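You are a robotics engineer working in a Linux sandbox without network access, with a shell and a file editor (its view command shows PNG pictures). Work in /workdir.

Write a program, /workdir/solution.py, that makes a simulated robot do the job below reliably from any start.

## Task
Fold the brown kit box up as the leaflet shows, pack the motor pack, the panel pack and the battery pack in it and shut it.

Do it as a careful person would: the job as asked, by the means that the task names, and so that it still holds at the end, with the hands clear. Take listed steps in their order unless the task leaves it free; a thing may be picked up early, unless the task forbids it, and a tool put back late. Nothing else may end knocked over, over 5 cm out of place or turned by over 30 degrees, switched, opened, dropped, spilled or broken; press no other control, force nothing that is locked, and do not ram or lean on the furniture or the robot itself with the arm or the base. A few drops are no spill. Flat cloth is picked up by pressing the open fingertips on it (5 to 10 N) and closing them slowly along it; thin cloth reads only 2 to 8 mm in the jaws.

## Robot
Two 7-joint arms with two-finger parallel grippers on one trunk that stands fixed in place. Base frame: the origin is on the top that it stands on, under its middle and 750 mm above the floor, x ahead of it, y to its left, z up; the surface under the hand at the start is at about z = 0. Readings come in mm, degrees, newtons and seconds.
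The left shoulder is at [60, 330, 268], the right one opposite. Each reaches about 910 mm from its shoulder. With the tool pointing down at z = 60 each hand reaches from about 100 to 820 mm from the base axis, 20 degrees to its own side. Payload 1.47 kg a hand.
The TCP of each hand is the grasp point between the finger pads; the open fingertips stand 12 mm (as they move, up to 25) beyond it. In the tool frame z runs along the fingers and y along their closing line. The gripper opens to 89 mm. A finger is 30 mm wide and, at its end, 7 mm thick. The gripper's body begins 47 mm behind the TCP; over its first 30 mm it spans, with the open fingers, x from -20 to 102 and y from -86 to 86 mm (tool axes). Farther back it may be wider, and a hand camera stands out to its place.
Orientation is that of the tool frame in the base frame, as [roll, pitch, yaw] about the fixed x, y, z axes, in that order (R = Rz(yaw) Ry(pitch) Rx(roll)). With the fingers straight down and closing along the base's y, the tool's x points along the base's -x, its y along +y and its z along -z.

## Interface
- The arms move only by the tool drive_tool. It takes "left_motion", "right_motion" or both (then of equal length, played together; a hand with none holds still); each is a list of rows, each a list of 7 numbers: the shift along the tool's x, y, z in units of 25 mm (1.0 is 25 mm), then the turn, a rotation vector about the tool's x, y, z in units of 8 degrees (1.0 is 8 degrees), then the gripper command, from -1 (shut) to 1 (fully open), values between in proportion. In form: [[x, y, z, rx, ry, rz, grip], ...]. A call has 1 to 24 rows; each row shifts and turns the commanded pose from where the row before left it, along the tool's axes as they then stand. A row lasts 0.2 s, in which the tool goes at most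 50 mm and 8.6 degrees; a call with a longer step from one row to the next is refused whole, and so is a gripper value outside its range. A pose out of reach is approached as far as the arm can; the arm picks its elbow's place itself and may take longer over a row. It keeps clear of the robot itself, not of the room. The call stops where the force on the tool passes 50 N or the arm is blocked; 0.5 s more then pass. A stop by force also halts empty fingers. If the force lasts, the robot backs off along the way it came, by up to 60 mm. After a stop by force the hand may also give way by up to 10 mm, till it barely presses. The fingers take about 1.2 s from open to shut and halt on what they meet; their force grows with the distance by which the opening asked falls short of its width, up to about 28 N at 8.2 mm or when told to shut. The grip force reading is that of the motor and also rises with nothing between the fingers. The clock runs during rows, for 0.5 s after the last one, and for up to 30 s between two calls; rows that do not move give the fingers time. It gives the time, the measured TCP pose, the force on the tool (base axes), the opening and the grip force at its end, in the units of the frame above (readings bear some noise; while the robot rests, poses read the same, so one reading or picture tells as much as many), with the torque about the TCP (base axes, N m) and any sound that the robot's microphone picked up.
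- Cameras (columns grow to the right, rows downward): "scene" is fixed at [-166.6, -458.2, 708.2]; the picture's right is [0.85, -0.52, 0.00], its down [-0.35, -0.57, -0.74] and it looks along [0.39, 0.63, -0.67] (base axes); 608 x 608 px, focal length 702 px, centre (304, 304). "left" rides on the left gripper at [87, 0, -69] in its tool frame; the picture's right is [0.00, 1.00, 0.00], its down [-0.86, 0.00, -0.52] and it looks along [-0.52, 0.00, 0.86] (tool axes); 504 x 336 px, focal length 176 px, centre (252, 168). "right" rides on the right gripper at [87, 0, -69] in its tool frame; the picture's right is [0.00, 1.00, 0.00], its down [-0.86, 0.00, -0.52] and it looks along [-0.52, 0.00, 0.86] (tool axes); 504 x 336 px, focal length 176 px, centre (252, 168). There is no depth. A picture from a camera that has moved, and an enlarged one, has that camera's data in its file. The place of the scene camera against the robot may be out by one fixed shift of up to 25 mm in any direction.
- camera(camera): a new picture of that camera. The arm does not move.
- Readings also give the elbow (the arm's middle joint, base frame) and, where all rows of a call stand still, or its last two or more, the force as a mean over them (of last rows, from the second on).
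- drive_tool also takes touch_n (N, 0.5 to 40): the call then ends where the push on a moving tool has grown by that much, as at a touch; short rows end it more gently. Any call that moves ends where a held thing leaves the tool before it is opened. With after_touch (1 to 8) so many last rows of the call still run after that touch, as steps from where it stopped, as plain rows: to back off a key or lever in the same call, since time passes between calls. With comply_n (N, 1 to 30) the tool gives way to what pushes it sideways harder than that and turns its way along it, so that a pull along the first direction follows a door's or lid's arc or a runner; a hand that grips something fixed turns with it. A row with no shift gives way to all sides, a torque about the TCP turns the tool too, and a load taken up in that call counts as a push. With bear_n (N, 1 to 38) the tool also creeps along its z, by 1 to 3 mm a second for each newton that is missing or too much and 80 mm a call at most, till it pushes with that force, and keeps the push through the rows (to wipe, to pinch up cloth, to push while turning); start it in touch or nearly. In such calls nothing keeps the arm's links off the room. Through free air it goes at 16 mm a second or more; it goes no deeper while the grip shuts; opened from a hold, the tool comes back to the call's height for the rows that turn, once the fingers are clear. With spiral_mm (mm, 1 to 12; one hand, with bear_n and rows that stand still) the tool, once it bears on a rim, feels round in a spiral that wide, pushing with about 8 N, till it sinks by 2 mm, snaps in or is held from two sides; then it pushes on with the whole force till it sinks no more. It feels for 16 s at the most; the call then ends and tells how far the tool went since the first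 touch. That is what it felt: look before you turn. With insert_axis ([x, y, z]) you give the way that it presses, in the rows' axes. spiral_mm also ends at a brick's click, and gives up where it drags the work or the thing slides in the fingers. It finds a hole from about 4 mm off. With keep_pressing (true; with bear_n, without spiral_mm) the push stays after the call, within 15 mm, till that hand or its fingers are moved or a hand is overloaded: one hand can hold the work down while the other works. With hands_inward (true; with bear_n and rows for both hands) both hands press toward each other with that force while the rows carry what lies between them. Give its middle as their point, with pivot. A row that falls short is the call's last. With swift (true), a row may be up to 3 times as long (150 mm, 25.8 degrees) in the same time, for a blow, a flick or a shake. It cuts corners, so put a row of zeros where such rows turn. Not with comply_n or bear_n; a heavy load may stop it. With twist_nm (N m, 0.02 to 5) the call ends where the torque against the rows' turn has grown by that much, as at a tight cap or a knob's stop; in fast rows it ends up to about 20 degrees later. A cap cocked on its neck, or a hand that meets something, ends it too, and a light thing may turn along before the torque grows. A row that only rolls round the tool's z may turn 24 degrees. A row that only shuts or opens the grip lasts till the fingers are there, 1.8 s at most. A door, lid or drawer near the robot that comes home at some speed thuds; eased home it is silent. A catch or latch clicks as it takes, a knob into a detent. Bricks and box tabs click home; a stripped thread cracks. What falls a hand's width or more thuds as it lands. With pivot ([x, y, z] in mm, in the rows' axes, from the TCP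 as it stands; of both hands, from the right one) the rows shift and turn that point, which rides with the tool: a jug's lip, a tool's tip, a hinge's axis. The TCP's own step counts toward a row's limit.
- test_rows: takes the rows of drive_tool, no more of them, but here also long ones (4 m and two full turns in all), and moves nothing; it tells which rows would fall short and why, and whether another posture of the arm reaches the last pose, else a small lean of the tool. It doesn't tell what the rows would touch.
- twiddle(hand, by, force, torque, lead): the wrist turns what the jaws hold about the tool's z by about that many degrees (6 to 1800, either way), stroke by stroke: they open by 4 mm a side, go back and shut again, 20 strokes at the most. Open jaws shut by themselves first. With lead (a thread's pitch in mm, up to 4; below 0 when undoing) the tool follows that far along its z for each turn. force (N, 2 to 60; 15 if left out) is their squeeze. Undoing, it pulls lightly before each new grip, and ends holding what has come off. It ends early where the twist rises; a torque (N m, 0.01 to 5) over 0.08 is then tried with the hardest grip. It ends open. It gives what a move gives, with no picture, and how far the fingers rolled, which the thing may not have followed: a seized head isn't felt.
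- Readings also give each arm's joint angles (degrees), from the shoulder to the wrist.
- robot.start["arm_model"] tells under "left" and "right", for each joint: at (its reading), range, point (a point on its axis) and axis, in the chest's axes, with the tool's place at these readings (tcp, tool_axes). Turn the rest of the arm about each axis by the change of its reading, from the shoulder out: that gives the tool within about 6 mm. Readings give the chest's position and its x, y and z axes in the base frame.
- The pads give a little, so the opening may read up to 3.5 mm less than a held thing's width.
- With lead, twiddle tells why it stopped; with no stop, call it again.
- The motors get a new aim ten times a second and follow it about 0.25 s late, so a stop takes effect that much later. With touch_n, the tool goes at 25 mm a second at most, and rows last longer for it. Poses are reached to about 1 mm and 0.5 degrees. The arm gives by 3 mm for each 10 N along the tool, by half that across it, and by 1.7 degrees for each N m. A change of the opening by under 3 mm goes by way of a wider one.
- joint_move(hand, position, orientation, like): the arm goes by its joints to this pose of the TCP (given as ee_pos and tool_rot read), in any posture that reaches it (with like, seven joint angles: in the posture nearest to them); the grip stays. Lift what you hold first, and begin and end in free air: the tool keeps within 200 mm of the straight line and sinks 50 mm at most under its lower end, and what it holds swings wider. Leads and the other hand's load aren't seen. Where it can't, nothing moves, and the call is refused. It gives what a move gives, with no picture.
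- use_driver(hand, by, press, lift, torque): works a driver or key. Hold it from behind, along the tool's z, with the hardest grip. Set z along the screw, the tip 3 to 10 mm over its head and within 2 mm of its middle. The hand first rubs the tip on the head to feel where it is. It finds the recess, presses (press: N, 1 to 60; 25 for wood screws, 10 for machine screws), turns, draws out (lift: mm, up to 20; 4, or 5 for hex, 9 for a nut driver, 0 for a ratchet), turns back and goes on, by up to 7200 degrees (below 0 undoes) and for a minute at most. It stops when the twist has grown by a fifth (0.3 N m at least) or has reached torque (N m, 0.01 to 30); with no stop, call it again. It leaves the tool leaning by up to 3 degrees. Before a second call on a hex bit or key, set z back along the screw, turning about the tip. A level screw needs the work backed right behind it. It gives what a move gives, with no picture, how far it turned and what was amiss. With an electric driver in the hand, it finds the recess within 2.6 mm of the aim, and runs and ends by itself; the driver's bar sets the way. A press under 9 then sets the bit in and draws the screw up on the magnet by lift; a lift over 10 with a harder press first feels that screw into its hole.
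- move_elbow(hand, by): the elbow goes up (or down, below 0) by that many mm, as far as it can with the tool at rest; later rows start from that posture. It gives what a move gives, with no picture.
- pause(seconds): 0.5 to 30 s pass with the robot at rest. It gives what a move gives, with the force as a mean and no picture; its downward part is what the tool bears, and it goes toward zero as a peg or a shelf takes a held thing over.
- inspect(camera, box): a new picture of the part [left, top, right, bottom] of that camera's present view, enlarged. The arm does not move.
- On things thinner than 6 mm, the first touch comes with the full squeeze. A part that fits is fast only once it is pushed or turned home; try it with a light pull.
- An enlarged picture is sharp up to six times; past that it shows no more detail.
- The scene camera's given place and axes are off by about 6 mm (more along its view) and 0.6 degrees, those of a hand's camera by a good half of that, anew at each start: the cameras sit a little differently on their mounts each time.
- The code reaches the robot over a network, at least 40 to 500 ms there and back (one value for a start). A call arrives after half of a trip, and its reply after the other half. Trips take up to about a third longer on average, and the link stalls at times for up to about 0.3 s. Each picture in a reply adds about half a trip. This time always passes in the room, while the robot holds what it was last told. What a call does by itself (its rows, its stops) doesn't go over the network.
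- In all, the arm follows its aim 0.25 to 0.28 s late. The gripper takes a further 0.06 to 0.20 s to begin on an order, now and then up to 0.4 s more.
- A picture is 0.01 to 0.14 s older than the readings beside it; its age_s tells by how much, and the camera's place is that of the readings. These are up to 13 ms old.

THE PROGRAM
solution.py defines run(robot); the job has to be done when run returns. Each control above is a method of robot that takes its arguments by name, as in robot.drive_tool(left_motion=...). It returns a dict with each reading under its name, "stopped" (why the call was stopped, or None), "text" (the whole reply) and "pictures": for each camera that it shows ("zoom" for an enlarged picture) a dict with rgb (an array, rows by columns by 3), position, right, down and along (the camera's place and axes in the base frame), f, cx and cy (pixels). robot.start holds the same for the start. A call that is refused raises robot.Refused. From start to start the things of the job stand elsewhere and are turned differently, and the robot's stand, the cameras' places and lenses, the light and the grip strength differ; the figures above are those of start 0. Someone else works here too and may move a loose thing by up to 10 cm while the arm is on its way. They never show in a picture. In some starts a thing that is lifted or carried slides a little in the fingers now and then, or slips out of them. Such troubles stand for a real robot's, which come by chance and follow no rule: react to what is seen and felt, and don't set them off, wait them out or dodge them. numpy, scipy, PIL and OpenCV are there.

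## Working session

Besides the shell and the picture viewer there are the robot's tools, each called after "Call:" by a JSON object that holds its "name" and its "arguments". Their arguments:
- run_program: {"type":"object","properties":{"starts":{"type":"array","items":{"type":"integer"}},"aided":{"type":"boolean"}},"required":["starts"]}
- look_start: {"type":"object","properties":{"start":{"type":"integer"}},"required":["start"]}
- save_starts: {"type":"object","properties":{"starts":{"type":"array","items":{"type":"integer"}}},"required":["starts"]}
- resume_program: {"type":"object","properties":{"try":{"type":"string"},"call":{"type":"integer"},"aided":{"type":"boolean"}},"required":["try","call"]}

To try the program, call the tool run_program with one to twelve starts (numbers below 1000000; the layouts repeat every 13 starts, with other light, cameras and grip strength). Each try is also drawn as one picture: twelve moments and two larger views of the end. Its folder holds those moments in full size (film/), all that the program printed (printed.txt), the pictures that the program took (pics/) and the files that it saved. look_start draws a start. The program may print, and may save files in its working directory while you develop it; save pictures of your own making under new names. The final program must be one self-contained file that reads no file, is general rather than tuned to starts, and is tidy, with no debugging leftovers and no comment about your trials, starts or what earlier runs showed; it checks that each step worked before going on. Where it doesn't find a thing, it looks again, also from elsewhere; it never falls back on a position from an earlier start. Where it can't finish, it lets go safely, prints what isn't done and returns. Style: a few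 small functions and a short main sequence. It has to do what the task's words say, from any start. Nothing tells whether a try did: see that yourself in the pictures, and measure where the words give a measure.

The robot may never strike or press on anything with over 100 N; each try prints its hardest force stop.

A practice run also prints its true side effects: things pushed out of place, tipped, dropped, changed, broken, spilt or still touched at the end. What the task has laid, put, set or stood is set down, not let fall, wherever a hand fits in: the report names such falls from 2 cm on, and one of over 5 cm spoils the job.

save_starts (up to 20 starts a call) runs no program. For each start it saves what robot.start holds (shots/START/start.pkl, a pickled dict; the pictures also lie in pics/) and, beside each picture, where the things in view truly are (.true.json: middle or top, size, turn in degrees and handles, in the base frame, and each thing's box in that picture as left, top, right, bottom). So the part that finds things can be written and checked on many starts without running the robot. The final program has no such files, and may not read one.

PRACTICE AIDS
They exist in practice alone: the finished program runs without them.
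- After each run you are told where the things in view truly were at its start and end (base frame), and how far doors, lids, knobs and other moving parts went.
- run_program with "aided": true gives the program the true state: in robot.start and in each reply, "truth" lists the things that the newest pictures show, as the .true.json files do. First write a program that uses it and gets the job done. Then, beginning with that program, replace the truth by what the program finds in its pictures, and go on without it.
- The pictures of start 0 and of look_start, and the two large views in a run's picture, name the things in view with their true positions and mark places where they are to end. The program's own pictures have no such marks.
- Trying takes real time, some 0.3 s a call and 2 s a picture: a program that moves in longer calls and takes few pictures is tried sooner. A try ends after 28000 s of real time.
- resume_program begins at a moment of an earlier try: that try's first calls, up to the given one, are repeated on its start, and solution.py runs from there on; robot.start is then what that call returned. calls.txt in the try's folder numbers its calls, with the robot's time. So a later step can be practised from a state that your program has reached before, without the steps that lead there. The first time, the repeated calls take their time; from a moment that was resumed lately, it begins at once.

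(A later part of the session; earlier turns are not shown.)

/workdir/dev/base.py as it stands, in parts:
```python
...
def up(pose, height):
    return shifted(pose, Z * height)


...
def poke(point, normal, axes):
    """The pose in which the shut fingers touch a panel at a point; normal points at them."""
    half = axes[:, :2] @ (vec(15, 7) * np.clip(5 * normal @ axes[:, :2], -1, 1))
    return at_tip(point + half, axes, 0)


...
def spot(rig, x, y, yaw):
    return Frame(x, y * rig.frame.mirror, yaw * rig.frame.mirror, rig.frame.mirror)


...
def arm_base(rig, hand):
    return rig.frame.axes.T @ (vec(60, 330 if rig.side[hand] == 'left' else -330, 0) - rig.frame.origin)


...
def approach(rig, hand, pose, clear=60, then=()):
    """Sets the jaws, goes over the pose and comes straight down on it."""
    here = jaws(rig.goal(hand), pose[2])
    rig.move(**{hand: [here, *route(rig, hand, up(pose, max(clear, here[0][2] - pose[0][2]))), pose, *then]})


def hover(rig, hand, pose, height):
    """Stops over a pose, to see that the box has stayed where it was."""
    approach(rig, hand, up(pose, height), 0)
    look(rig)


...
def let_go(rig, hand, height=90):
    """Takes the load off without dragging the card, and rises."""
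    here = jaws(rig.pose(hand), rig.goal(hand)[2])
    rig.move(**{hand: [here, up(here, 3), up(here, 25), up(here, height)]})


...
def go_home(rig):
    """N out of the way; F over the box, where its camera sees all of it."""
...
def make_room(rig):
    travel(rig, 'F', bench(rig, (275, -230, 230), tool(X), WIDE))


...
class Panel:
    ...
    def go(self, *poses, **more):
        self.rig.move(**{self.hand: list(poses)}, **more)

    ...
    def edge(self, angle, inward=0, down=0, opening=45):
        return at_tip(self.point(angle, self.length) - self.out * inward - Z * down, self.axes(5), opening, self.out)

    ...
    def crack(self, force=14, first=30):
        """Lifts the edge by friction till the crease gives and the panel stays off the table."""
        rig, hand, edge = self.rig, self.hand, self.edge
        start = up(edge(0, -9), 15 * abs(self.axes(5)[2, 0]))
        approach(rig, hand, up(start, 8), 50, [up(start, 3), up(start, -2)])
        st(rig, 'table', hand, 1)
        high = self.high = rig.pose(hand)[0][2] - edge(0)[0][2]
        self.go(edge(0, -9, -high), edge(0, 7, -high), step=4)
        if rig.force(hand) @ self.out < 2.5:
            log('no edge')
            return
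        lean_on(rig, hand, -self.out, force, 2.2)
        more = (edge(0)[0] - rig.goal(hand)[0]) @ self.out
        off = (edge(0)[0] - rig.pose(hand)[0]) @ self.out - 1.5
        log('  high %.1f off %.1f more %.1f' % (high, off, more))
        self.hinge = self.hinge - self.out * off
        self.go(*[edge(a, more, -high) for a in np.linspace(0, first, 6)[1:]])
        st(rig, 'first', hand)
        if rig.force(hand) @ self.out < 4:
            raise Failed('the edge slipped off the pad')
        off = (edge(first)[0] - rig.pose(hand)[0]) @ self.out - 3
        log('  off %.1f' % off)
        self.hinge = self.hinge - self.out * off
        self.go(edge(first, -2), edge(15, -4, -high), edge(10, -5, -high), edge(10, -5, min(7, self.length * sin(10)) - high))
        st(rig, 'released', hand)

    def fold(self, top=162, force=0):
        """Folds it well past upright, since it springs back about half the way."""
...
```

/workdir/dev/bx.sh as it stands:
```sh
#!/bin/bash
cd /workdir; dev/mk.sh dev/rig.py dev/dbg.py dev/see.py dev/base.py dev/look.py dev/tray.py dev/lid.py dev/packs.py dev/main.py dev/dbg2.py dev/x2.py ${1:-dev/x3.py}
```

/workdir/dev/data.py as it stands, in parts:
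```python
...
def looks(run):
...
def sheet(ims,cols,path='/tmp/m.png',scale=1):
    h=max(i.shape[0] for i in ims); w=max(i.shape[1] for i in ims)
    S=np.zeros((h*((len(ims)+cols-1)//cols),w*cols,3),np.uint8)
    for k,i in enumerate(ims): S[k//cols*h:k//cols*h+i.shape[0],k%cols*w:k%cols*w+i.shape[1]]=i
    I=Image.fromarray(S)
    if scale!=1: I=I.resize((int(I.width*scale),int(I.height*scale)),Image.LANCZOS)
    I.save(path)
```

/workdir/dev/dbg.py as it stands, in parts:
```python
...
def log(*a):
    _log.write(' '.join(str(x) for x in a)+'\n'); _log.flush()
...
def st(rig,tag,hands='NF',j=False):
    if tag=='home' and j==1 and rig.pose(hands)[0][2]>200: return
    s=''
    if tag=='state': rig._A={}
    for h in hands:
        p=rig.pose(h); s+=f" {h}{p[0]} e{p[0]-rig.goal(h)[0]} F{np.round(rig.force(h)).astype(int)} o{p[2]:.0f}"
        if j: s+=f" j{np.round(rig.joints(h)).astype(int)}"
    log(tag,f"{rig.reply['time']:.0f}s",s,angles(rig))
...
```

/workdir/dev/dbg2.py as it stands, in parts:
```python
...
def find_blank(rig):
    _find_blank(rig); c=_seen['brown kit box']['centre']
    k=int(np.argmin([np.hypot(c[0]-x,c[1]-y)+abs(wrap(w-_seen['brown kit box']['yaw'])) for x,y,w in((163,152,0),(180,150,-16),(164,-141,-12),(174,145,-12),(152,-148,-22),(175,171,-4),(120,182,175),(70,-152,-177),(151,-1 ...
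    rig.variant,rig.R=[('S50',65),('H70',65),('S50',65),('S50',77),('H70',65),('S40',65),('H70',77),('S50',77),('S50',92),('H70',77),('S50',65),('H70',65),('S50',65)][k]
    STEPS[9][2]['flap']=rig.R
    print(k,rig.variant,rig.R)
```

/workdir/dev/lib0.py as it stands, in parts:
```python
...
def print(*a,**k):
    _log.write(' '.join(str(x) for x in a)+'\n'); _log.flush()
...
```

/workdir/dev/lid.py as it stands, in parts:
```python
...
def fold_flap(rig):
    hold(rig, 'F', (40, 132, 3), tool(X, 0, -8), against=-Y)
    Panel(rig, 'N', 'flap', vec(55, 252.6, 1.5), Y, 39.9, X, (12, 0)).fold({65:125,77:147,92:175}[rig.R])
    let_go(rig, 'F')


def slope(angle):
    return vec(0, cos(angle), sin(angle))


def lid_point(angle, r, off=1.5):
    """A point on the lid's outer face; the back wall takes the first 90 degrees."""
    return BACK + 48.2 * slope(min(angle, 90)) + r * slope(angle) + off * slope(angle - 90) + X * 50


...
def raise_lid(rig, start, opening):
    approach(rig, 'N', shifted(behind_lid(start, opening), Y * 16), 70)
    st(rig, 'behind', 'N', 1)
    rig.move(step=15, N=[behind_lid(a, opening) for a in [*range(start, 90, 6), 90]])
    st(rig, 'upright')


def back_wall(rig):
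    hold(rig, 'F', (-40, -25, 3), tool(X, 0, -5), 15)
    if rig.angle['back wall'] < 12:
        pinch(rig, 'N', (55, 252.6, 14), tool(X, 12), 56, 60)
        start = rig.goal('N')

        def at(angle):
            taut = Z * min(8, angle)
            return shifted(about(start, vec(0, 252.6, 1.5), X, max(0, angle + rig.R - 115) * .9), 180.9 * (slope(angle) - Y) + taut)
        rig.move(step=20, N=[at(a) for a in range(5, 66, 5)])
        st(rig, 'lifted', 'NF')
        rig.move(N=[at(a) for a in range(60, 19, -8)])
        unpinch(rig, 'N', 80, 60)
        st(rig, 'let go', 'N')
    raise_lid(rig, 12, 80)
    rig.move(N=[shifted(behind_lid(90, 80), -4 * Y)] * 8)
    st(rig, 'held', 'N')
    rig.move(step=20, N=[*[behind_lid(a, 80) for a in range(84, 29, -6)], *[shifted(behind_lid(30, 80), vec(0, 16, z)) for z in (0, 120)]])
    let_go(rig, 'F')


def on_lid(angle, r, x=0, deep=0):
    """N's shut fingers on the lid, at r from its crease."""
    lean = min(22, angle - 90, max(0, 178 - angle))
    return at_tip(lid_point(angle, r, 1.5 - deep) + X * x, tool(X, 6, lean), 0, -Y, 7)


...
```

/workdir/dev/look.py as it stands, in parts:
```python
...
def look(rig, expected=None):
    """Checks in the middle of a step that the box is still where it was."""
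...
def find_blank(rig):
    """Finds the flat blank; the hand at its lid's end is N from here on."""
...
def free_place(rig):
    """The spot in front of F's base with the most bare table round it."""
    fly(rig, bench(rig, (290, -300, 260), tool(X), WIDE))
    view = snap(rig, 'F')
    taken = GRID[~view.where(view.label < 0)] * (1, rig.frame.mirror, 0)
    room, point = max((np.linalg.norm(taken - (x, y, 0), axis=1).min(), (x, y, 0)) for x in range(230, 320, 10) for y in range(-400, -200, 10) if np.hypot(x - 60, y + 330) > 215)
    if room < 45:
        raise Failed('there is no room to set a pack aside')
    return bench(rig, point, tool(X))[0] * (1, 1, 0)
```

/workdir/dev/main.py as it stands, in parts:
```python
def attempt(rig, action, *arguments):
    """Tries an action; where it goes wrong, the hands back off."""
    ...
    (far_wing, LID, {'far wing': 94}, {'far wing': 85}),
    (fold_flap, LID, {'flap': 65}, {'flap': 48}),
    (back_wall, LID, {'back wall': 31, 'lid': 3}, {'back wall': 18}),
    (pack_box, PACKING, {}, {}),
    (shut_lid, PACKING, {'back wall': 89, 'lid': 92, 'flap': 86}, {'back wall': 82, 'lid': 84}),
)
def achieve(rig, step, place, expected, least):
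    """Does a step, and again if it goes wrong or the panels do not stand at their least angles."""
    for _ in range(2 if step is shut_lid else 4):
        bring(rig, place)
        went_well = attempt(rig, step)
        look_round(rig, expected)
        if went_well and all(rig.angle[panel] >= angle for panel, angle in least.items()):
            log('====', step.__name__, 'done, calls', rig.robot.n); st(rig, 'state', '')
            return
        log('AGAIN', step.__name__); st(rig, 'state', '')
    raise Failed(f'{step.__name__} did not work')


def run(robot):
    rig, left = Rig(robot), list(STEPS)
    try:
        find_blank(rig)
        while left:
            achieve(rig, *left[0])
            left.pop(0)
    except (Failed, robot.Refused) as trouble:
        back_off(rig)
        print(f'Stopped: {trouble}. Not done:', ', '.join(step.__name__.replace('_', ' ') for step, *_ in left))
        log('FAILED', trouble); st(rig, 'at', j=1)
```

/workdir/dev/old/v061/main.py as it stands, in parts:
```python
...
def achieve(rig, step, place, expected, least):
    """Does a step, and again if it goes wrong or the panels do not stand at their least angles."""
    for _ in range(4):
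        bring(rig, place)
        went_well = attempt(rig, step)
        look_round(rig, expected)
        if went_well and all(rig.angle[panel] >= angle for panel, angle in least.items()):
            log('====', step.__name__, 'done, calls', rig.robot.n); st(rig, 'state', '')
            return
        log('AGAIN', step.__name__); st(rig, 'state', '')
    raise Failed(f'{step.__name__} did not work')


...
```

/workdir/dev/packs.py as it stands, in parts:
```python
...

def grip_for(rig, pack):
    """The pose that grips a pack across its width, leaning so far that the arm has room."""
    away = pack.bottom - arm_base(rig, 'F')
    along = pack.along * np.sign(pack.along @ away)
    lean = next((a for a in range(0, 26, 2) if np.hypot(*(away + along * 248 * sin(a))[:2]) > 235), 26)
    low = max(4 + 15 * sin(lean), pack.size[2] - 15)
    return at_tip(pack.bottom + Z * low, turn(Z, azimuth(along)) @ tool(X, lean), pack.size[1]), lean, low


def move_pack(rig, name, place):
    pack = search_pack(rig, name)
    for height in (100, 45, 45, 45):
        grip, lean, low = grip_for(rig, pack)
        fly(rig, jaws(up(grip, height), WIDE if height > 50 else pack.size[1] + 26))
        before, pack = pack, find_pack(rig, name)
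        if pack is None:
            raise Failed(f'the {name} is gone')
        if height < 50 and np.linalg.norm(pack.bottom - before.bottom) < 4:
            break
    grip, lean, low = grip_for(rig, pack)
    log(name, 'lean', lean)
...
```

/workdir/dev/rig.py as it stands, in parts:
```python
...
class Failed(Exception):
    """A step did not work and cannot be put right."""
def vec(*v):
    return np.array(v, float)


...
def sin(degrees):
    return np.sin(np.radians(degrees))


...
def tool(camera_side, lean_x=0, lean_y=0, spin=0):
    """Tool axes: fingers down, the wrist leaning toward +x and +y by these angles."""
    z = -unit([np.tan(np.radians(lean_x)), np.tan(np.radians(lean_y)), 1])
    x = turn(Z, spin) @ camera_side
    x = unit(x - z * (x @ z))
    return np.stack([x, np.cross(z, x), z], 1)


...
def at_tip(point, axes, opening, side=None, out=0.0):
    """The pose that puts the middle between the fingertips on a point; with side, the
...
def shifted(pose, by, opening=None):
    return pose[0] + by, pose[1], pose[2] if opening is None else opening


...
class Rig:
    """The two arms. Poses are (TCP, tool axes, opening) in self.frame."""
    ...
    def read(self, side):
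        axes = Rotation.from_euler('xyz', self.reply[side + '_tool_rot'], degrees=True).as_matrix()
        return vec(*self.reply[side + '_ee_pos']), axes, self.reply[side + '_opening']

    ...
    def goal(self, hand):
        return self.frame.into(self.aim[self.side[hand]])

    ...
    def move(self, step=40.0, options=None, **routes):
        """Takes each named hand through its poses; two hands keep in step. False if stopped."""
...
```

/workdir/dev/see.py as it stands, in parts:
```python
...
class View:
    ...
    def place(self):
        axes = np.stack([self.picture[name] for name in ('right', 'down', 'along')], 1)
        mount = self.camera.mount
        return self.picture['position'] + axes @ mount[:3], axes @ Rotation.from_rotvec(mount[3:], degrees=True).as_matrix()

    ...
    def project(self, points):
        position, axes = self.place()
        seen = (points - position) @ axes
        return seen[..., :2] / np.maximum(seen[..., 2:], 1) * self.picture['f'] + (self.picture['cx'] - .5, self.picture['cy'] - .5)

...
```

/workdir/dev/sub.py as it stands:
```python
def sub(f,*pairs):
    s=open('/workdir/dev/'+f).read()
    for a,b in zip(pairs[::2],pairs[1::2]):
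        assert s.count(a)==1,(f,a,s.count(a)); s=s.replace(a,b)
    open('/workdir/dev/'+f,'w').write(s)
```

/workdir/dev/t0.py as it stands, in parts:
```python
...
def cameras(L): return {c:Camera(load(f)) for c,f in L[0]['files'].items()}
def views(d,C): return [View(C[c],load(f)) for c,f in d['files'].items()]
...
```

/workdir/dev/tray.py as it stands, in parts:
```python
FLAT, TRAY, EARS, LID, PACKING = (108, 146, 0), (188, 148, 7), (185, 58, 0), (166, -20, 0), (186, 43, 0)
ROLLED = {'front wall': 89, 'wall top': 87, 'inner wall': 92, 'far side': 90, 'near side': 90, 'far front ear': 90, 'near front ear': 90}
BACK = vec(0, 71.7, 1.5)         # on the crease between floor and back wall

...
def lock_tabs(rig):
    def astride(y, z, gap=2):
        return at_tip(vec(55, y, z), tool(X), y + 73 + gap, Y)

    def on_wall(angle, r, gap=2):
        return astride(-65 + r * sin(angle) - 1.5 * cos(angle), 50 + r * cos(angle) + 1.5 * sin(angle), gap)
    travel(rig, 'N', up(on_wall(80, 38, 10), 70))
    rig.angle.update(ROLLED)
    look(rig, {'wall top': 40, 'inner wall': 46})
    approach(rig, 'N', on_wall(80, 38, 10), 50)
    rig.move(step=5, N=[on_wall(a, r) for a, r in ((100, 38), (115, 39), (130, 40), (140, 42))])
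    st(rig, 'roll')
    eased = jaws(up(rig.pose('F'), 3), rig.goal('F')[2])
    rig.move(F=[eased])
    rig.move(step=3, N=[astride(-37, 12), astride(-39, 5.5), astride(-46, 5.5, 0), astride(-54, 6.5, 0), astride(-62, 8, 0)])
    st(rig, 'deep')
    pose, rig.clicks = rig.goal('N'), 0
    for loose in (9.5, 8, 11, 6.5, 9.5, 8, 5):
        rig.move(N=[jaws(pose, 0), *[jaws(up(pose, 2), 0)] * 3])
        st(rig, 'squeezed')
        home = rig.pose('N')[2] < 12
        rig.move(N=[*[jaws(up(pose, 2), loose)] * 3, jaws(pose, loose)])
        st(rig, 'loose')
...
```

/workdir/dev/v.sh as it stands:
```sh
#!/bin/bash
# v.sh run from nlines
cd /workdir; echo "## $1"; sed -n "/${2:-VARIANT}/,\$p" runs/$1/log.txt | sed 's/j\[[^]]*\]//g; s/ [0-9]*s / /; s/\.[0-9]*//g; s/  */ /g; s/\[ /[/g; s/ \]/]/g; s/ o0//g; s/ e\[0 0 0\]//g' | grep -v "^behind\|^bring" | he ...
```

```bash
cd /workdir; dev/v.sh 065_start41 'near_side done' 26; dev/v.sh 065_start40 'near_side done' 14
```

```text
## 065_start41
==== near_side done, calls 156
state fbe=-10 ffe=76 fs=75 nbe=-10 nfe=75 ns=68 box[0 1 2] -0
 see look True err[0 -1] 0 moved [0 -0] 
hold N[70 37 28] e[1 -1 5] F[-1 8 21] box[1 -3 2] -0
at edge F[55 -156 25] e[0 -8 -0] F[-2 -18 10] o48 box[1 -3 2] -0
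lean F[55 -156 25] e[0 -8 -0] F[-2 -18 10] o48 box[1 -3 2] -0
off -3 more 10
 ! 167 stopped in row 3 (right hand): the held thing left the tool
curled F[55 -125 68] F[-2 1 0] o45 box[0 1 2] -0
released F[54 -164 27] F[0 0 0] o45 box[0 1 2] -0
pinched F[55 -127 56] F[-1 -1 0] box[0 1 2] -0
TROUBLE front_wall the jaws missed the card
at N[70 37 28] e[0 -0 0] F[-1 1 3] F[55 -127 56] F[-1 -1 0] box[0 1 2] -0
 see look_round True err[0 -0] 0 moved [0 -1] fw=-3/0 wt=5/-0 iw=1/0
AGAIN front_wall
state fbe=-10 ffe=76 fs=75 nbe=-10 nfe=74 ns=68 box[0 0 2] -1
 see look True err[0 -0] 0 moved [0 -0] 
hold N[71 37 28] e[3 -1 7] F[1 8 22] box[1 -2 2] -0
at edge F[55 -156 25] e[0 -8 -0] F[-3 -14 11] o48 box[1 -3 2] -0
lean F[55 -156 25] e[0 -8 -0] F[-3 -14 11] o48 box[1 -3 2] -0
off -2 more 9
curled F[54 -130 69] e[-0 -4 1] F[-5 -9 10] o47 iw=49 wt=13 box[1 -2 2] -0
released F[56 -165 29] F[1 0 -1] o45 iw=20 wt=1 box[1 -2 2] -0
pinched F[55 -129 54] e[0 -2 -0] F[-1 -6 3] o3 iw=80 wt=11 box[1 -3 2] -0
up F[55 -76 108] e[0 -0 3] F[0 -4 7] o3 ffe=88 fs=71 fw=87 iw=5 nfe=88 wt=-1 box[1 -3 2] -0
back F[54 -115 167] F[0 0 0] o40 ffe=76 fw=41 iw=30 nfe=75 wt=3 box[1 -3 2] -0
## 065_start40
==== near_side done, calls 145
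state fbe=-12 ffe=76 fs=75 nbe=-13 nfe=76 ns=74 box[0 1 2] -0
 see look True err[0 -0] 0 moved [-0 -0] 
hold N[70 37 28] e[3 -0 7] F[-1 6 22] box[0 -2 2] -0
at edge F[55 -155 24] e[0 -7 -0] F[-1 -13 8] o48 box[0 -2 2] -0
lean F[55 -155 24] e[0 -7 -0] F[-1 -13 8] o48 box[0 -2 2] -0
off -1 more 8
curled F[54 -127 70] e[-0 -2 1] F[-2 -8 8] o47 iw=49 wt=15 box[0 -1 2] -0
released F[54 -163 28] F[1 0 0] o46 iw=20 wt=2 box[0 -1 2] -0
pinched F[56 -128 56] e[1 -1 1] F[0 -4 3] o3 iw=74 wt=14 box[0 -1 2] -0
up F[56 -77 107] e[1 -2 2] F[1 -4 3] o3 ffe=88 fs=72 fw=85 iw=6 nfe=88 ns=71 wt=0 box[0 -1 2] -0
back F[55 -114 167] F[0 0 0] o40 ffe=76 fw=40 iw=28 nfe=76 wt=4 box[0 -1 2] -0
 see look_round True err[-0 0] -0 moved [0 -1] fw=37/40 wt=15/4 iw=22/28
==== front_wall done, calls 171
```

```bash
cd /workdir; for s in 39 40 41 42 43 44 45 46 47 48 49 50; do echo "$s sq=$(grep -c '^squeezed.*N\[.*F\[' <(sed -n '/front_wall done/,/roll_wall done/p' runs/065_start$s/log.txt)) $(sed -n '/front_wall done/,/roll_wall done/p' runs/065_start$s/log.txt | grep '^squeezed' | sed 's/.*F\[[^]]*\] o\([0-9]*\) F.*/\1/' | tr '\n' ' ') $(grep -A1 'roll_wall done' runs/065_start$s/log.txt | tail -1 | grep -o 'fw=.* iw=[0-9]*\|wt=[0-9]*' | tr '\n' ' ')"; done; dev/v.sh 065_start47 'front_wall done' 50 | cut -c1-140
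```

```text
39 sq=1 9  fw=89 iw=92 wt=87 
40 sq=1 11  fw=89 iw=96 wt=83 
41 sq=3 9 9 9  fw=89 iw=96 wt=83 
42 sq=1 9  fw=89 iw=92 wt=87 
43 sq=1 9  fw=89 iw=91 wt=88 
44 sq=1 9  fw=89 iw=93 wt=86 
45 sq=1 10  fw=89 iw=96 wt=84 
46 sq=1 10  fw=89 iw=93 wt=87 
47 sq=8 46 46 46 46 47 47 47 10  fw=89 iw=96 wt=83 
48 sq=3 10 9 9  fw=89 iw=94 wt=85 
49 sq=2 14 10  fw=89 iw=96 wt=83 
50 sq=1 9  fw=89 iw=94 wt=86 
## 065_start47
==== front_wall done, calls 170
state fbe=-11 ffe=77 fs=72 fw=42 iw=30 nbe=-13 nfe=77 ns=70 box[-1 -2 2] 0
 see look True err[-0 2] -0 moved [-1 0] 
pinched N[96 34 39] F[0 1 1] o3 ffe=86 fs=90 fw=40 box[0 -2 2] -0
before F[-34 -180 79] F[0 0 1] box[0 -2 2] -0
up F[-46 -77 89] e[-0 -0 -0] F[2 -3 1] o21 ffe=90 fw=91 iw=38 nfe=95 wt=6 box[-1 1 2] -2
astride F[-82 -74 62] e[0 -0 0] F[0 -5 4] o89 iw=47 box[-1 1 2] -2
side in F[-74 -72 68] e[-1 0 1] F[-1 -5 5] o67 iw=58 nfe=90 ns=90 wt=10 box[-1 1 2] -2
press F[-72 -67 68] e[-1 -1 6] F[-4 -12 16] o65 ffe=96 iw=61 nfe=96 wt=30 box[0 3 2] -2
 see look True err[0 3] -0 BIGERR moved [2 10] wt=34/30 iw=56/60
roll N[55 -57 45] e[0 -1 2] F[2 0 4] o38 F[-71 -73 67] e[-0 4 5] F[0 0 9] o64 ffe=90 iw=92 nfe=90 wt=46 box[-1 -3 2] -0
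 ! 187 stopped in row 1 (left hand): the held thing left the tool
deep N[54 -66 31] e[-0 1 -1] F[1 2 0] o46 F[-71 -74 71] e[0 -0 1] F[-2 -2 3] o63 ffe=85 fs=79 fw=73 nbe=-15 ns=87 wt=12 box[2 1 3] -0 t1
squeezed N[55 -66 33] e[0 0 -1] F[1 2 -2] o46 F[-71 -74 72] e[0 -0 1] F[-1 -3 4] o63 box[3 1 4] -0 t1
loose N[55 -67 31] e[0 0 -1] F[1 2 -1] o46 F[-71 -74 71] e[0 -0 1] F[-2 -1 2] o63 box[2 0 3] -0 t1
squeezed N[55 -66 33] F[1 1 0] o46 F[-71 -74 72] e[0 -0 1] F[-1 -3 4] o63 box[3 1 4] -0 t1
loose N[54 -67 33] e[-0 -0 0] F[1 2 0] o46 F[-71 -74 72] e[1 -0 1] F[-1 -3 4] o63 box[2 0 4] -0 t2
squeezed N[54 -67 34] e[-0 -0 -0] F[1 3 -2] o46 F[-71 -74 72] e[1 -0 2] F[0 -4 5] o63 box[2 0 5] -0 t2
loose N[54 -68 33] e[-0 -0 0] F[0 3 0] o46 F[-71 -75 72] e[1 -1 1] F[-1 -4 5] o63 box[2 0 4] -0 t2
squeezed N[54 -67 34] e[-0 -0 -0] F[1 3 -1] o46 F[-71 -74 72] e[1 -0 2] F[-1 -3 5] o63 box[2 0 5] -0 t2
loose N[55 -67 33] e[0 -0 0] F[1 2 1] o47 F[-71 -74 72] e[1 -0 1] F[-2 -3 5] o63 box[2 0 5] -0 t2
squeezed N[54 -67 34] e[-0 0 -0] F[1 3 -1] o47 F[-71 -74 72] e[1 -0 2] F[-1 -3 5] o63 box[2 0 5] -0 t2
loose N[54 -67 33] e[-0 -0 0] F[1 2 0] o47 F[-71 -74 72] e[1 -0 1] F[0 -2 4] o63 box[2 0 5] -0 t2
squeezed N[54 -67 35] e[-0 0 0] F[1 1 -2] o47 F[-71 -74 72] e[1 -0 2] F[-2 -3 6] o63 box[2 0 6] -0 t2
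loose N[54 -67 33] e[-0 -0 0] F[1 3 0] o47 F[-71 -74 72] e[1 -0 1] F[-1 -3 3] o63 box[2 0 5] -0 t2
squeezed N[54 -67 34] e[-0 0 -0] F[0 2 -2] o47 F[-71 -74 72] e[1 -0 2] F[-1 -1 4] o63 box[3 0 6] -0 t2
loose N[54 -68 33] e[-0 -0 0] F[2 3 0] o47 F[-71 -74 72] e[0 -0 1] F[-1 -2 4] o63 box[3 0 5] -0 t2
TROUBLE roll_wall the tabs do not click
at N[54 -68 33] e[-0 -0 0] F[2 3 0] o47 F[-71 -74 72] e[0 -0 1] F[-1 -2 4] o63 box[3 0 5] -0 t2
 see look_round True err[3 0] -0 moved [15 -0] fw=45/52 wt=86/23 iw=92/54 fs=80/76 ns=69/72 ffe=89/77 nfe=85/77
AGAIN roll_wall
state fbe=-11 ffe=77 fs=76 fw=52 iw=54 nbe=-14 nfe=77 ns=72 wt=23 box[-3 -1 2] -1
 see look True err[0 4] -0 BIGERR moved [-2 3] 
pinched N[94 25 37] F[0 -1 1] o3 ffe=87 fs=90 box[-1 -6 2] 1
carried N[95 26 37] F[0 0 0] o3 box[-2 -5 2] -0
 see look_round True err[0 1] -0 moved [-1 -4] 
 see look True err[-0 2] -0 moved [-0 1] 
pinched N[97 35 37] F[-1 0 0] o3 box[0 -2 2] -0
before F[-35 -179 80] F[0 0 1] box[0 -2 2] -0
up F[-47 -77 89] e[-1 -0 -0] F[0 -1 2] o20 fw=74 iw=60 nfe=92 wt=26 box[0 -1 2] -0
astride F[-83 -73 62] e[-1 0 0] F[0 -1 4] o89 fw=77 nfe=96 box[0 -1 2] -0
side in F[-74 -73 66] e[-1 -0 -1] F[-2 -1 1] o65 fw=74 iw=71 nfe=87 ns=85 wt=30 box[1 -2 2] -0
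press F[-70 -63 67] e[0 2 5] F[1 -2 14] o65 fw=79 ns=90 wt=32 box[0 -1 2] -0
 see look True err[1 4] 0 BIGERR moved [2 2] wt=2/32 iw=79/69
roll N[56 -60 46] e[1 -4 3] F[1 -6 4] o42 F[-73 -62 68] e[-0 6 6] F[1 5 11] o64 fs=86 fw=87 iw=110 wt=24 box[-1 -5 3] 0 t1
 ! 245 stopped in row 1 (left hand): the held thing left the tool
deep N[55 -68 33] e[0 -1 0] F[2 -1 -2] o16 F[-73 -60 71] e[0 1 1] F[-2 2 1] o63 ffe=90 fw=90 iw=124 nfe=90 wt=45 box[-1 -4 6] 0 t1
squeezed N[56 -68 34] e[1 -1 -0] F[0 -2 -4] o10 F[-73 -61 71] e[0 1 0] F[-1 2 2] o63 wt=57 box[-1 -1 7] 1 t2
loose N[54 -68 33] F[0 0 -1] o12 F[-72 -62 70] e[0 0 -0] F[0 0 0] o63 wt=53 box[-2 -2 2] 0 t1
 ! 251 stopped in row 1 (right hand): the held thing left the tool
```

```bash
cd /workdir; for s in 39 40 41 42 43 44 45 46 47 48 49 50; do grep -A1 -m1 '^press ' runs/065_start$s/log.txt | tail -1 | cut -c1-100; done; dev/v.sh 065_start49 'back_ears done' 10; ls runs/065_start49/pics | tail -22 | tr '\n' ' '; cat dev/data.py dev/t0.py
```

```text
  see look True err[-0.9  0.2] 0.0 moved [1.2 7.2] wt=39/40 iw=54/51
  see look True err[1.3 0.8] 0.2 moved [1.2 7.8] wt=36/26 iw=53/62
  see look True err[0.4 1.4] 0.5 moved [ 1.4 10. ] wt=41/24 iw=51/65
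  see look True err[-0.2  1.7] -0.7 moved [2. 7.] wt=38/38 iw=55/51
  see look True err[ 1.5 -0.9] -0.4 moved [2.2 6.5] wt=46/52 iw=44/37
  see look True err[0.2 1. ] -0.5 moved [1.5 7.2] wt=37/34 iw=56/56
  see look True err[1.5 0.3] 0.0 moved [1.9 4.4] wt=35/31 iw=52/56
  see look True err[ 0.2 -1.1] 0.3 moved [1.7 4.1] wt=37/34 iw=52/54
  see look True err[0.9 3.5] -0.0 BIGERR moved [ 2.5 10. ] wt=34/30 iw=56/60
  see look True err[-0.2  2.3] 0.1 moved [1.7 4.6] wt=33/19 iw=58/70
  see look True err[-0.   0.7] -0.3 moved [0.1 6.5] wt=35/25 iw=53/63
  see look True err[ 0.7 -0.5] 0.2 moved [0.8 6.4] wt=29/27 iw=62/61
## 065_start49
==== back_ears done, calls 277
state fbe=93 ffe=90 fs=90 fw=89 iw=96 nbe=96 nfe=90 ns=89 wt=82 box[2 1 2] -0
 pack motor pack [-25 -130 8] (0, npfloat64(28)) err[-2 -1 0] 1 tilt 0
in the way motor pack
TROUBLE clear_the_way there is no room to set a pack aside
at N[104 277 342] e[0 -0 -0] F[0 0 -1] o89 F[112 -350 271] F[0 0 0] o89 box[2 1 2] -0
 see look_round True err[-2 -0] -0 moved [-0 0] 
AGAIN clear_the_way
state fbe=93 ffe=90 fs=90 fw=89 iw=96 nbe=96 nfe=90 ns=89 wt=82 box[2 1 2] -0
 pack motor pack [-24 -130 8] (1, npfloat64(28)) err[-1 -1 0] 0 tilt 0
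331_left.json 331_left.png 334_right.json 334_right.png 335_left.json 335_left.png 336_left.json 336_left.png 338_left.json 338_left.png 341_right.json 341_right.png 342_left.json 342_left.png 343_left.json 343_left.png 345_left.json 345_left.png 349_right.json 349_right.png 350_left.json 350_left.png import json,glob,os,numpy as np
from PIL import Image
def load(p):
    d=json.load(open(p[:-4]+'.json')); d['rgb']=np.array(Image.open(p).convert('RGB')); d['file']=p
    for k in('position','right','down','along'): d[k]=np.array(d[k])
    return d
def looks(run):
    fs=[f for f in sorted(glob.glob(f'/workdir/runs/{run}/pics/*.png'),key=lambda f:int(os.path.basename(f).split('_')[0])) if not os.path.basename(f).startswith('000')]
    out=[];i=0
    for l in open(f'/workdir/runs/{run}/looks.jsonl'):
        d=json.loads(l); P={}
        for cam,pos in d['pics'].items():
            if i>=len(fs): return out
            assert fs[i].endswith(cam+'.png'),(fs[i],cam)
            P[cam]=fs[i]; i+=1
        d['files']=P; out.append(d)
    return out
def sheet(ims,cols,path='/tmp/m.png',scale=1):
    h=max(i.shape[0] for i in ims); w=max(i.shape[1] for i in ims)
    S=np.zeros((h*((len(ims)+cols-1)//cols),w*cols,3),np.uint8)
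    for k,i in enumerate(ims): S[k//cols*h:k//cols*h+i.shape[0],k%cols*w:k%cols*w+i.shape[1]]=i
    I=Image.fromarray(S)
    if scale!=1: I=I.resize((int(I.width*scale),int(I.height*scale)),Image.LANCZOS)
    I.save(path)
import sys; sys.path.insert(0,'/workdir/dev')
from data import *
import cv2,time,collections
np.set_printoptions(precision=1,suppress=True,linewidth=200)
for f in('rig','base','see'): exec(open(f'/workdir/dev/{f}.py').read())
def true_state(d):
    T=d['truth']; t=T['brown kit box']; m=1 if cos(t['yaw'])>0 else -1
    fr=Frame(t['centre'][0],t['centre'][1],wrap(t['yaw']-(180 if m<0 else 0)),m); A={n:0 for n in PANELS}
    for n,t2 in T.items():
        if 'now' in t2:
            w=n.replace('lid wing','wing').replace('lid flap','flap').split()
            if w[0] in('left','right'): w[0]='far' if (w[0]=='right')==(m>0) else 'near'
            A[' '.join(w)]=t2['now'] if abs(t2['now'])>2 else 0
    A['floor']=t['tilt']; A['back wall']=A['back wall']-t['tilt'] if A['back wall']>t['tilt']+3 else 0
    return fr,A
def cameras(L): return {c:Camera(load(f)) for c,f in L[0]['files'].items()}
def views(d,C): return [View(C[c],load(f)) for c,f in d['files'].items()]
def draw(v,corners,k=3,box=None):
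    im=cv2.resize(v.picture['rgb'],None,fx=k,fy=k,interpolation=cv2.INTER_CUBIC)
    for f in v.project(corners): cv2.polylines(im,[np.round(((f+.5)*k-.5)*16).astype(np.int32)],True,(255,255,0),1,cv2.LINE_AA,4)
    p=v.rim[:,:2]/v.rim[:,2:]*v.picture['f']+(v.picture['cx'],v.picture['cy'])
    for q in p*k: im[min(int(q[1]),im.shape[0]-1),min(int(q[0]),im.shape[1]-1)]=(255,0,0)
    return im
def calibrate(L,C):
    S=[i for i,d in enumerate(L) if d['by'][0]=='survey']; S=[S[0]-1,*S[:6]]
    V=[v for i in S for v in views(L[i],C)]; fr,A=true_state(L[S[-1]])
    f2,_=fit_box(V,fr,A,[C['left'],C['right']]); return V,fr,f2,A
```

```bash
cd /workdir; cat > /tmp/a.py <<'E'
exec(open('/workdir/dev/t0.py').read())
L=looks('065_start49'); C=cameras(L)
d=[d for d in L if d['by'][0]=='free_place' or 'free_place' in d['by'] or d['by'][0]=='clear_the_way']
for x in d[:3]: print(x['by'],x['files'])
d=[x for x in d if x['by'][0]=='clear_the_way'][0]
v=views(d,C)[0]; print({n:np.round(t['centre']) for n,t in d['truth'].items() if 'now' not in t})
im=v.picture['rgb'].copy(); im2=im.copy(); im2[v.label<0]=(0,255,0)
for x in range(230,320,10):
  for y in range(-400,-200,10):
    if np.hypot(x-60,y+330)>215:
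      p=v.project(vec(x,-y,0)); cv2.circle(im2,(int(p[0]),int(p[1])),1,(255,0,0),-1)
sheet([im,im2],2)
E
python3 /tmp/a.py
```

```text
['clear_the_way', 'attempt', 'achieve', 'run', '<module>'] {'left': '/workdir/runs/065_start49/pics/323_left.png'}
['clear_the_way', 'attempt', 'achieve', 'run', '<module>'] {'left': '/workdir/runs/065_start49/pics/331_left.png'}
['clear_the_way', 'attempt', 'achieve', 'run', '<module>'] {'left': '/workdir/runs/065_start49/pics/338_left.png'}Traceback (most recent call last):
  File "/tmp/a.py", line 6, in <module>
    v=views(d,C)[0]; print({n:np.round(t['centre']) for n,t in d['truth'].items() if 'now' not in t})
                                       ~^^^^^^^^^^
KeyError: 'centre'
```

View /tmp/m.png

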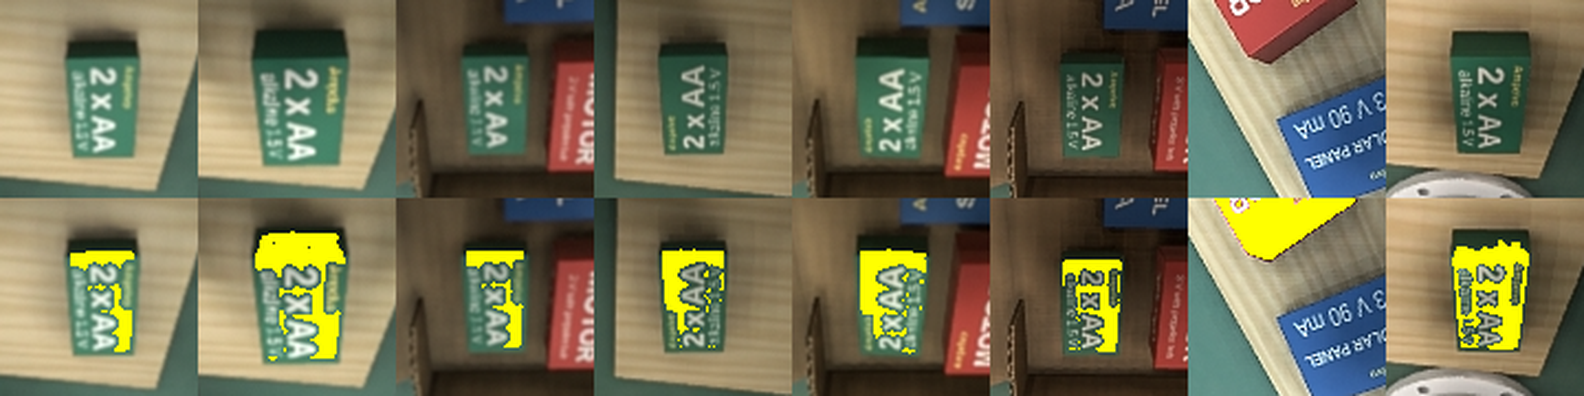

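```bash
cd /workdir; sed -i "s/if 'now' not in t}/if 'now' not in t and 'centre' in t}/" /tmp/a.py; python3 /tmp/a.py | tail -1
```

```text
{'brown kit box': array([185., -54.,   2.]), 'motor pack': array([158.,  76.,  22.]), 'panel pack': array([165., 153.,  17.]), 'battery pack': array([172., 231.,  18.]), 'pack board': array([165., 153.,   4.]), 'box leaflet': array([-237., -133.,  133.])}
```

View /tmp/m.png

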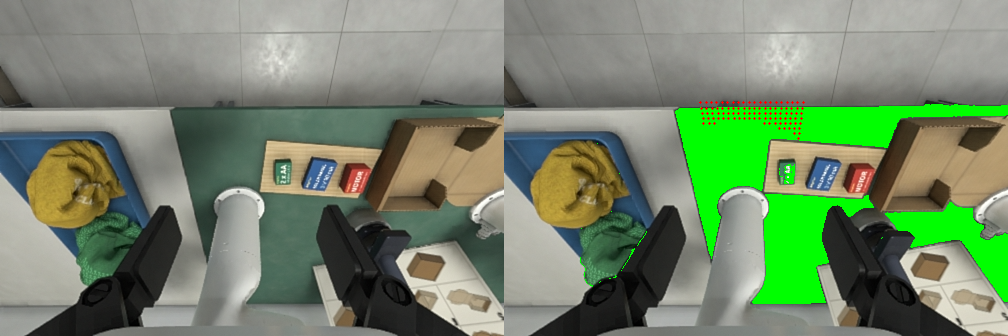

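```bash
cd /workdir; mkdir -p dev/old/v065; cp dev/{rig,base,see,look,tray,lid,packs,main,dbg2}.py dev/old/v065/
python3 - <<'E'
import os; os.chdir('/workdir')
exec(open('dev/sub.py').read())
s=open('dev/lid.py').read()
s=s[:s.index('def on_lid(')]+'''def on_lid(angle, r=50):
    """N's shut fingers on the lid, at r from its crease."""
    lean = min(22, angle - 90, max(0, 178 - angle))
    deep = np.interp(angle, [150, 165], [0, 1.5])
    return at_tip(lid_point(angle, r, 1.5 - deep), tool(X, 6, lean), 0, -Y, 7)


def on_flap(angle, flap):
    """F's shut fingers on the flap."""
    point = lid_point(angle, 132.7, 0) + 23 * slope(angle + flap) + 1.5 * slope(angle + flap - 90)
    return at_tip(point - 5 * X, tool(-X, 0, -23), 0, Y, 7)


def swing_lid(rig):
    """N swings the lid over till its wings are in the box. F, leaning clear of the flap, stops the box sliding."""
    brace = poke(vec(48, -73, 26), -Y, tool(-X, 12, -45))
    hover(rig, 'F', shifted(brace, -10 * Y), 70)
    rig.move(F=[shifted(brace, -10 * Y), brace])
    st(rig, 'braced', 'F', 1)
    if rig.angle['lid'] < 30:
        raise_lid(rig, 30, 0)
        rig.move(step=15, N=[on_lid(a, np.interp(a, [90, 114], [98, 50])) for a in range(96, 145, 4)])
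    else:                        # a creased lid gives way before the back wall does, so that is pushed first
        wall = [poke(lid_point(a, 0) - 8 * Z, Y, tool(X, 6)) for a in range(42, 91, 8)]
        approach(rig, 'N', shifted(wall[0], 55 * Y), 150)
        st(rig, 'behind', 'N', 1)
        rig.move(step=12, N=wall)
        st(rig, 'wall up')
        rig.move(step=6, N=[on_lid(144, 0), on_lid(144, 15)])
        st(rig, 'corner')
        rig.move(step=6, N=[on_lid(144)])
    st(rig, 'over', 'NF', 1)
    rig.move(F=[shifted(brace, -18 * Y), shifted(on_flap(154, 30), vec(0, -45, 8))])
    st(rig, 'F gone', 'NF', 1)


def tuck_flap(rig):
    """F turns the flap in behind the front wall while N lowers the lid."""
    rig.move(step=10, N=[on_lid(149), on_lid(154)])
    rig.move(F=[up(on_flap(154, 30), 6)])
    st(rig, '154')
    for angle, flap in ((154, 55), (154, 80), (155, 102), (160, 104), (164, 101), (168, 95)):
        rig.move(step=6, N=[on_lid(angle)], F=[on_flap(angle, flap)])
        st(rig, f'{angle} {flap}')
    rig.move(step=15, F=[shifted(rig.goal('F'), vec(0, y, z)) for y, z in ((-12, 4), (-45, 35))])
    st(rig, 'F off')


def shut_lid(rig):
    swing_lid(rig)
    tuck_flap(rig)
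    rig.move(step=3, N=[on_lid(172), on_lid(177)])
    st(rig, '177', 'N')
    let_go(rig, 'N', 80)
    st(rig, 'free', 'N')
    look(rig, SHUT)
    if rig.angle['back wall'] + rig.angle['lid'] < 160:
        raise Failed('the lid springs open')
    make_room(rig)
    top = at_tip(vec(20, -35, 51), tool(X), 0)
    approach(rig, 'N', up(top, 30), 20)
    rig.move(options={'touch_n': 12}, N=[up(top, -4)])
    st(rig, 'home', 'N')
    let_go(rig, 'N')
'''
open('dev/lid.py','w').write(s)
sub('lid.py','.fold({65:125,77:147,92:175}[rig.R])','.fold(108)','angle + rig.R - 115','angle - 59','tool(X, 12), 56, 60)','tool(X, 12), 70, 60)','opening), Y * 16), 70)','opening), Y * 22), 70)','vec(0, 16, z)','vec(0, 20, z)')
sub('tray.py',"BACK = vec","SHUT = {'back wall': 89, 'lid': 92, 'flap': 86}\nBACK = vec",
"""    rig.move(step=5, N=[on_wall(a, r) for a, r in ((100, 38), (115, 39), (130, 40), (140, 42))])
    st(rig, 'roll')
""","""    rig.move(step=5, N=[on_wall(a, r) for a, r in ((100, 38), (115, 38), (130, 38), (140, 39))])
    rig.move(step=3, N=[astride(-40, 14), astride(-40, 8)])
    st(rig, 'roll')
""","N=[astride(-37, 12), astride(-39, 5.5), astride(-46","N=[astride(-40, 5.5), astride(-46")
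sub('base.py',"self.go(edge(0, -9, -high), edge(0, 7, -high), step=4)","self.go(edge(0, -9, 1.2 - high), edge(0, 7, 1.2 - high), step=4)\n        st(rig, 'swept', hand)","[up(start, 3), up(start, -2)]","[up(start, 3), up(start, -2.5)]")
sub('main.py',"{'flap': 65}, {'flap': 48}","{'flap': 56}, {'flap': 40}","{'back wall': 89, 'lid': 92, 'flap': 86}","SHUT","range(2 if step is shut_lid else 4)","range(4)")
sub('packs.py','''def grip_for(rig, pack):
    """The pose that grips a pack across its width, leaning so far that the arm has room."""
    away = pack.bottom - arm_base(rig, 'F')
    along = pack.along * np.sign(pack.along @ away)
    lean = next((a for a in range(0, 26, 2) if np.hypot(*(away + along * 248 * sin(a))[:2]) > 235), 26)
''','''def grip_for(rig, pack, place):
    """The pose that grips a pack across its width, leaning so far that the arm has room here and at its new place."""
    base = arm_base(rig, 'F')
    along = pack.along * np.sign(pack.along @ (pack.bottom - base))
    lean = next((a for a in range(0, 26, 2) if all(np.hypot(*(point + way * 248 * sin(a) - base)[:2]) > 235
                                                   for point, way in ((pack.bottom, along), (place, X)))), 26)
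''')
s=open('dev/packs.py').read().replace('= grip_for(rig, pack)','= grip_for(rig, pack, place)'); open('dev/packs.py','w').write(s)
sub('look.py','for x in range(230, 320, 10) for y in range(-400, -200, 10) if np.hypot(x - 60, y + 330) > 215)','for x in range(210, 320, 10) for y in range(-390, -200, 10))')
s=open('dev/dbg2.py').read(); s=s[:s.index("    rig.variant,rig.R")]+'''    rig.k=k; rig.spoil=k in (1,4,9)
    print(k)
_tuck=tuck_flap
def tuck_flap(rig):
    if not rig.spoil: return _tuck(rig)
    rig.spoil=False; log('SPOILT'); rig.move(step=6,N=[on_lid(a) for a in range(148,169,4)]); st(rig,'spoilt')
'''
open('dev/dbg2.py','w').write(s)
open('dev/x3.py','w').write('''def run(robot):
    rig=Rig(robot); find_blank(rig)
    rig.frame=spot(rig,*PACKING); rig.spoil=False
    for lid in (0,50):
        rig.angle['lid']=lid; log('-----'); attempt(rig,swing_lid); attempt(rig,tuck_flap); attempt(rig,let_go,'N',80); go_home(rig)
''')
E
cat dev/sub.py; dev/bx.sh
```

```text
def sub(f,*pairs):
    s=open('/workdir/dev/'+f).read()
    for a,b in zip(pairs[::2],pairs[1::2]):
        assert s.count(a)==1,(f,a,s.count(a)); s=s.replace(a,b)
    open('/workdir/dev/'+f,'w').write(s)
```

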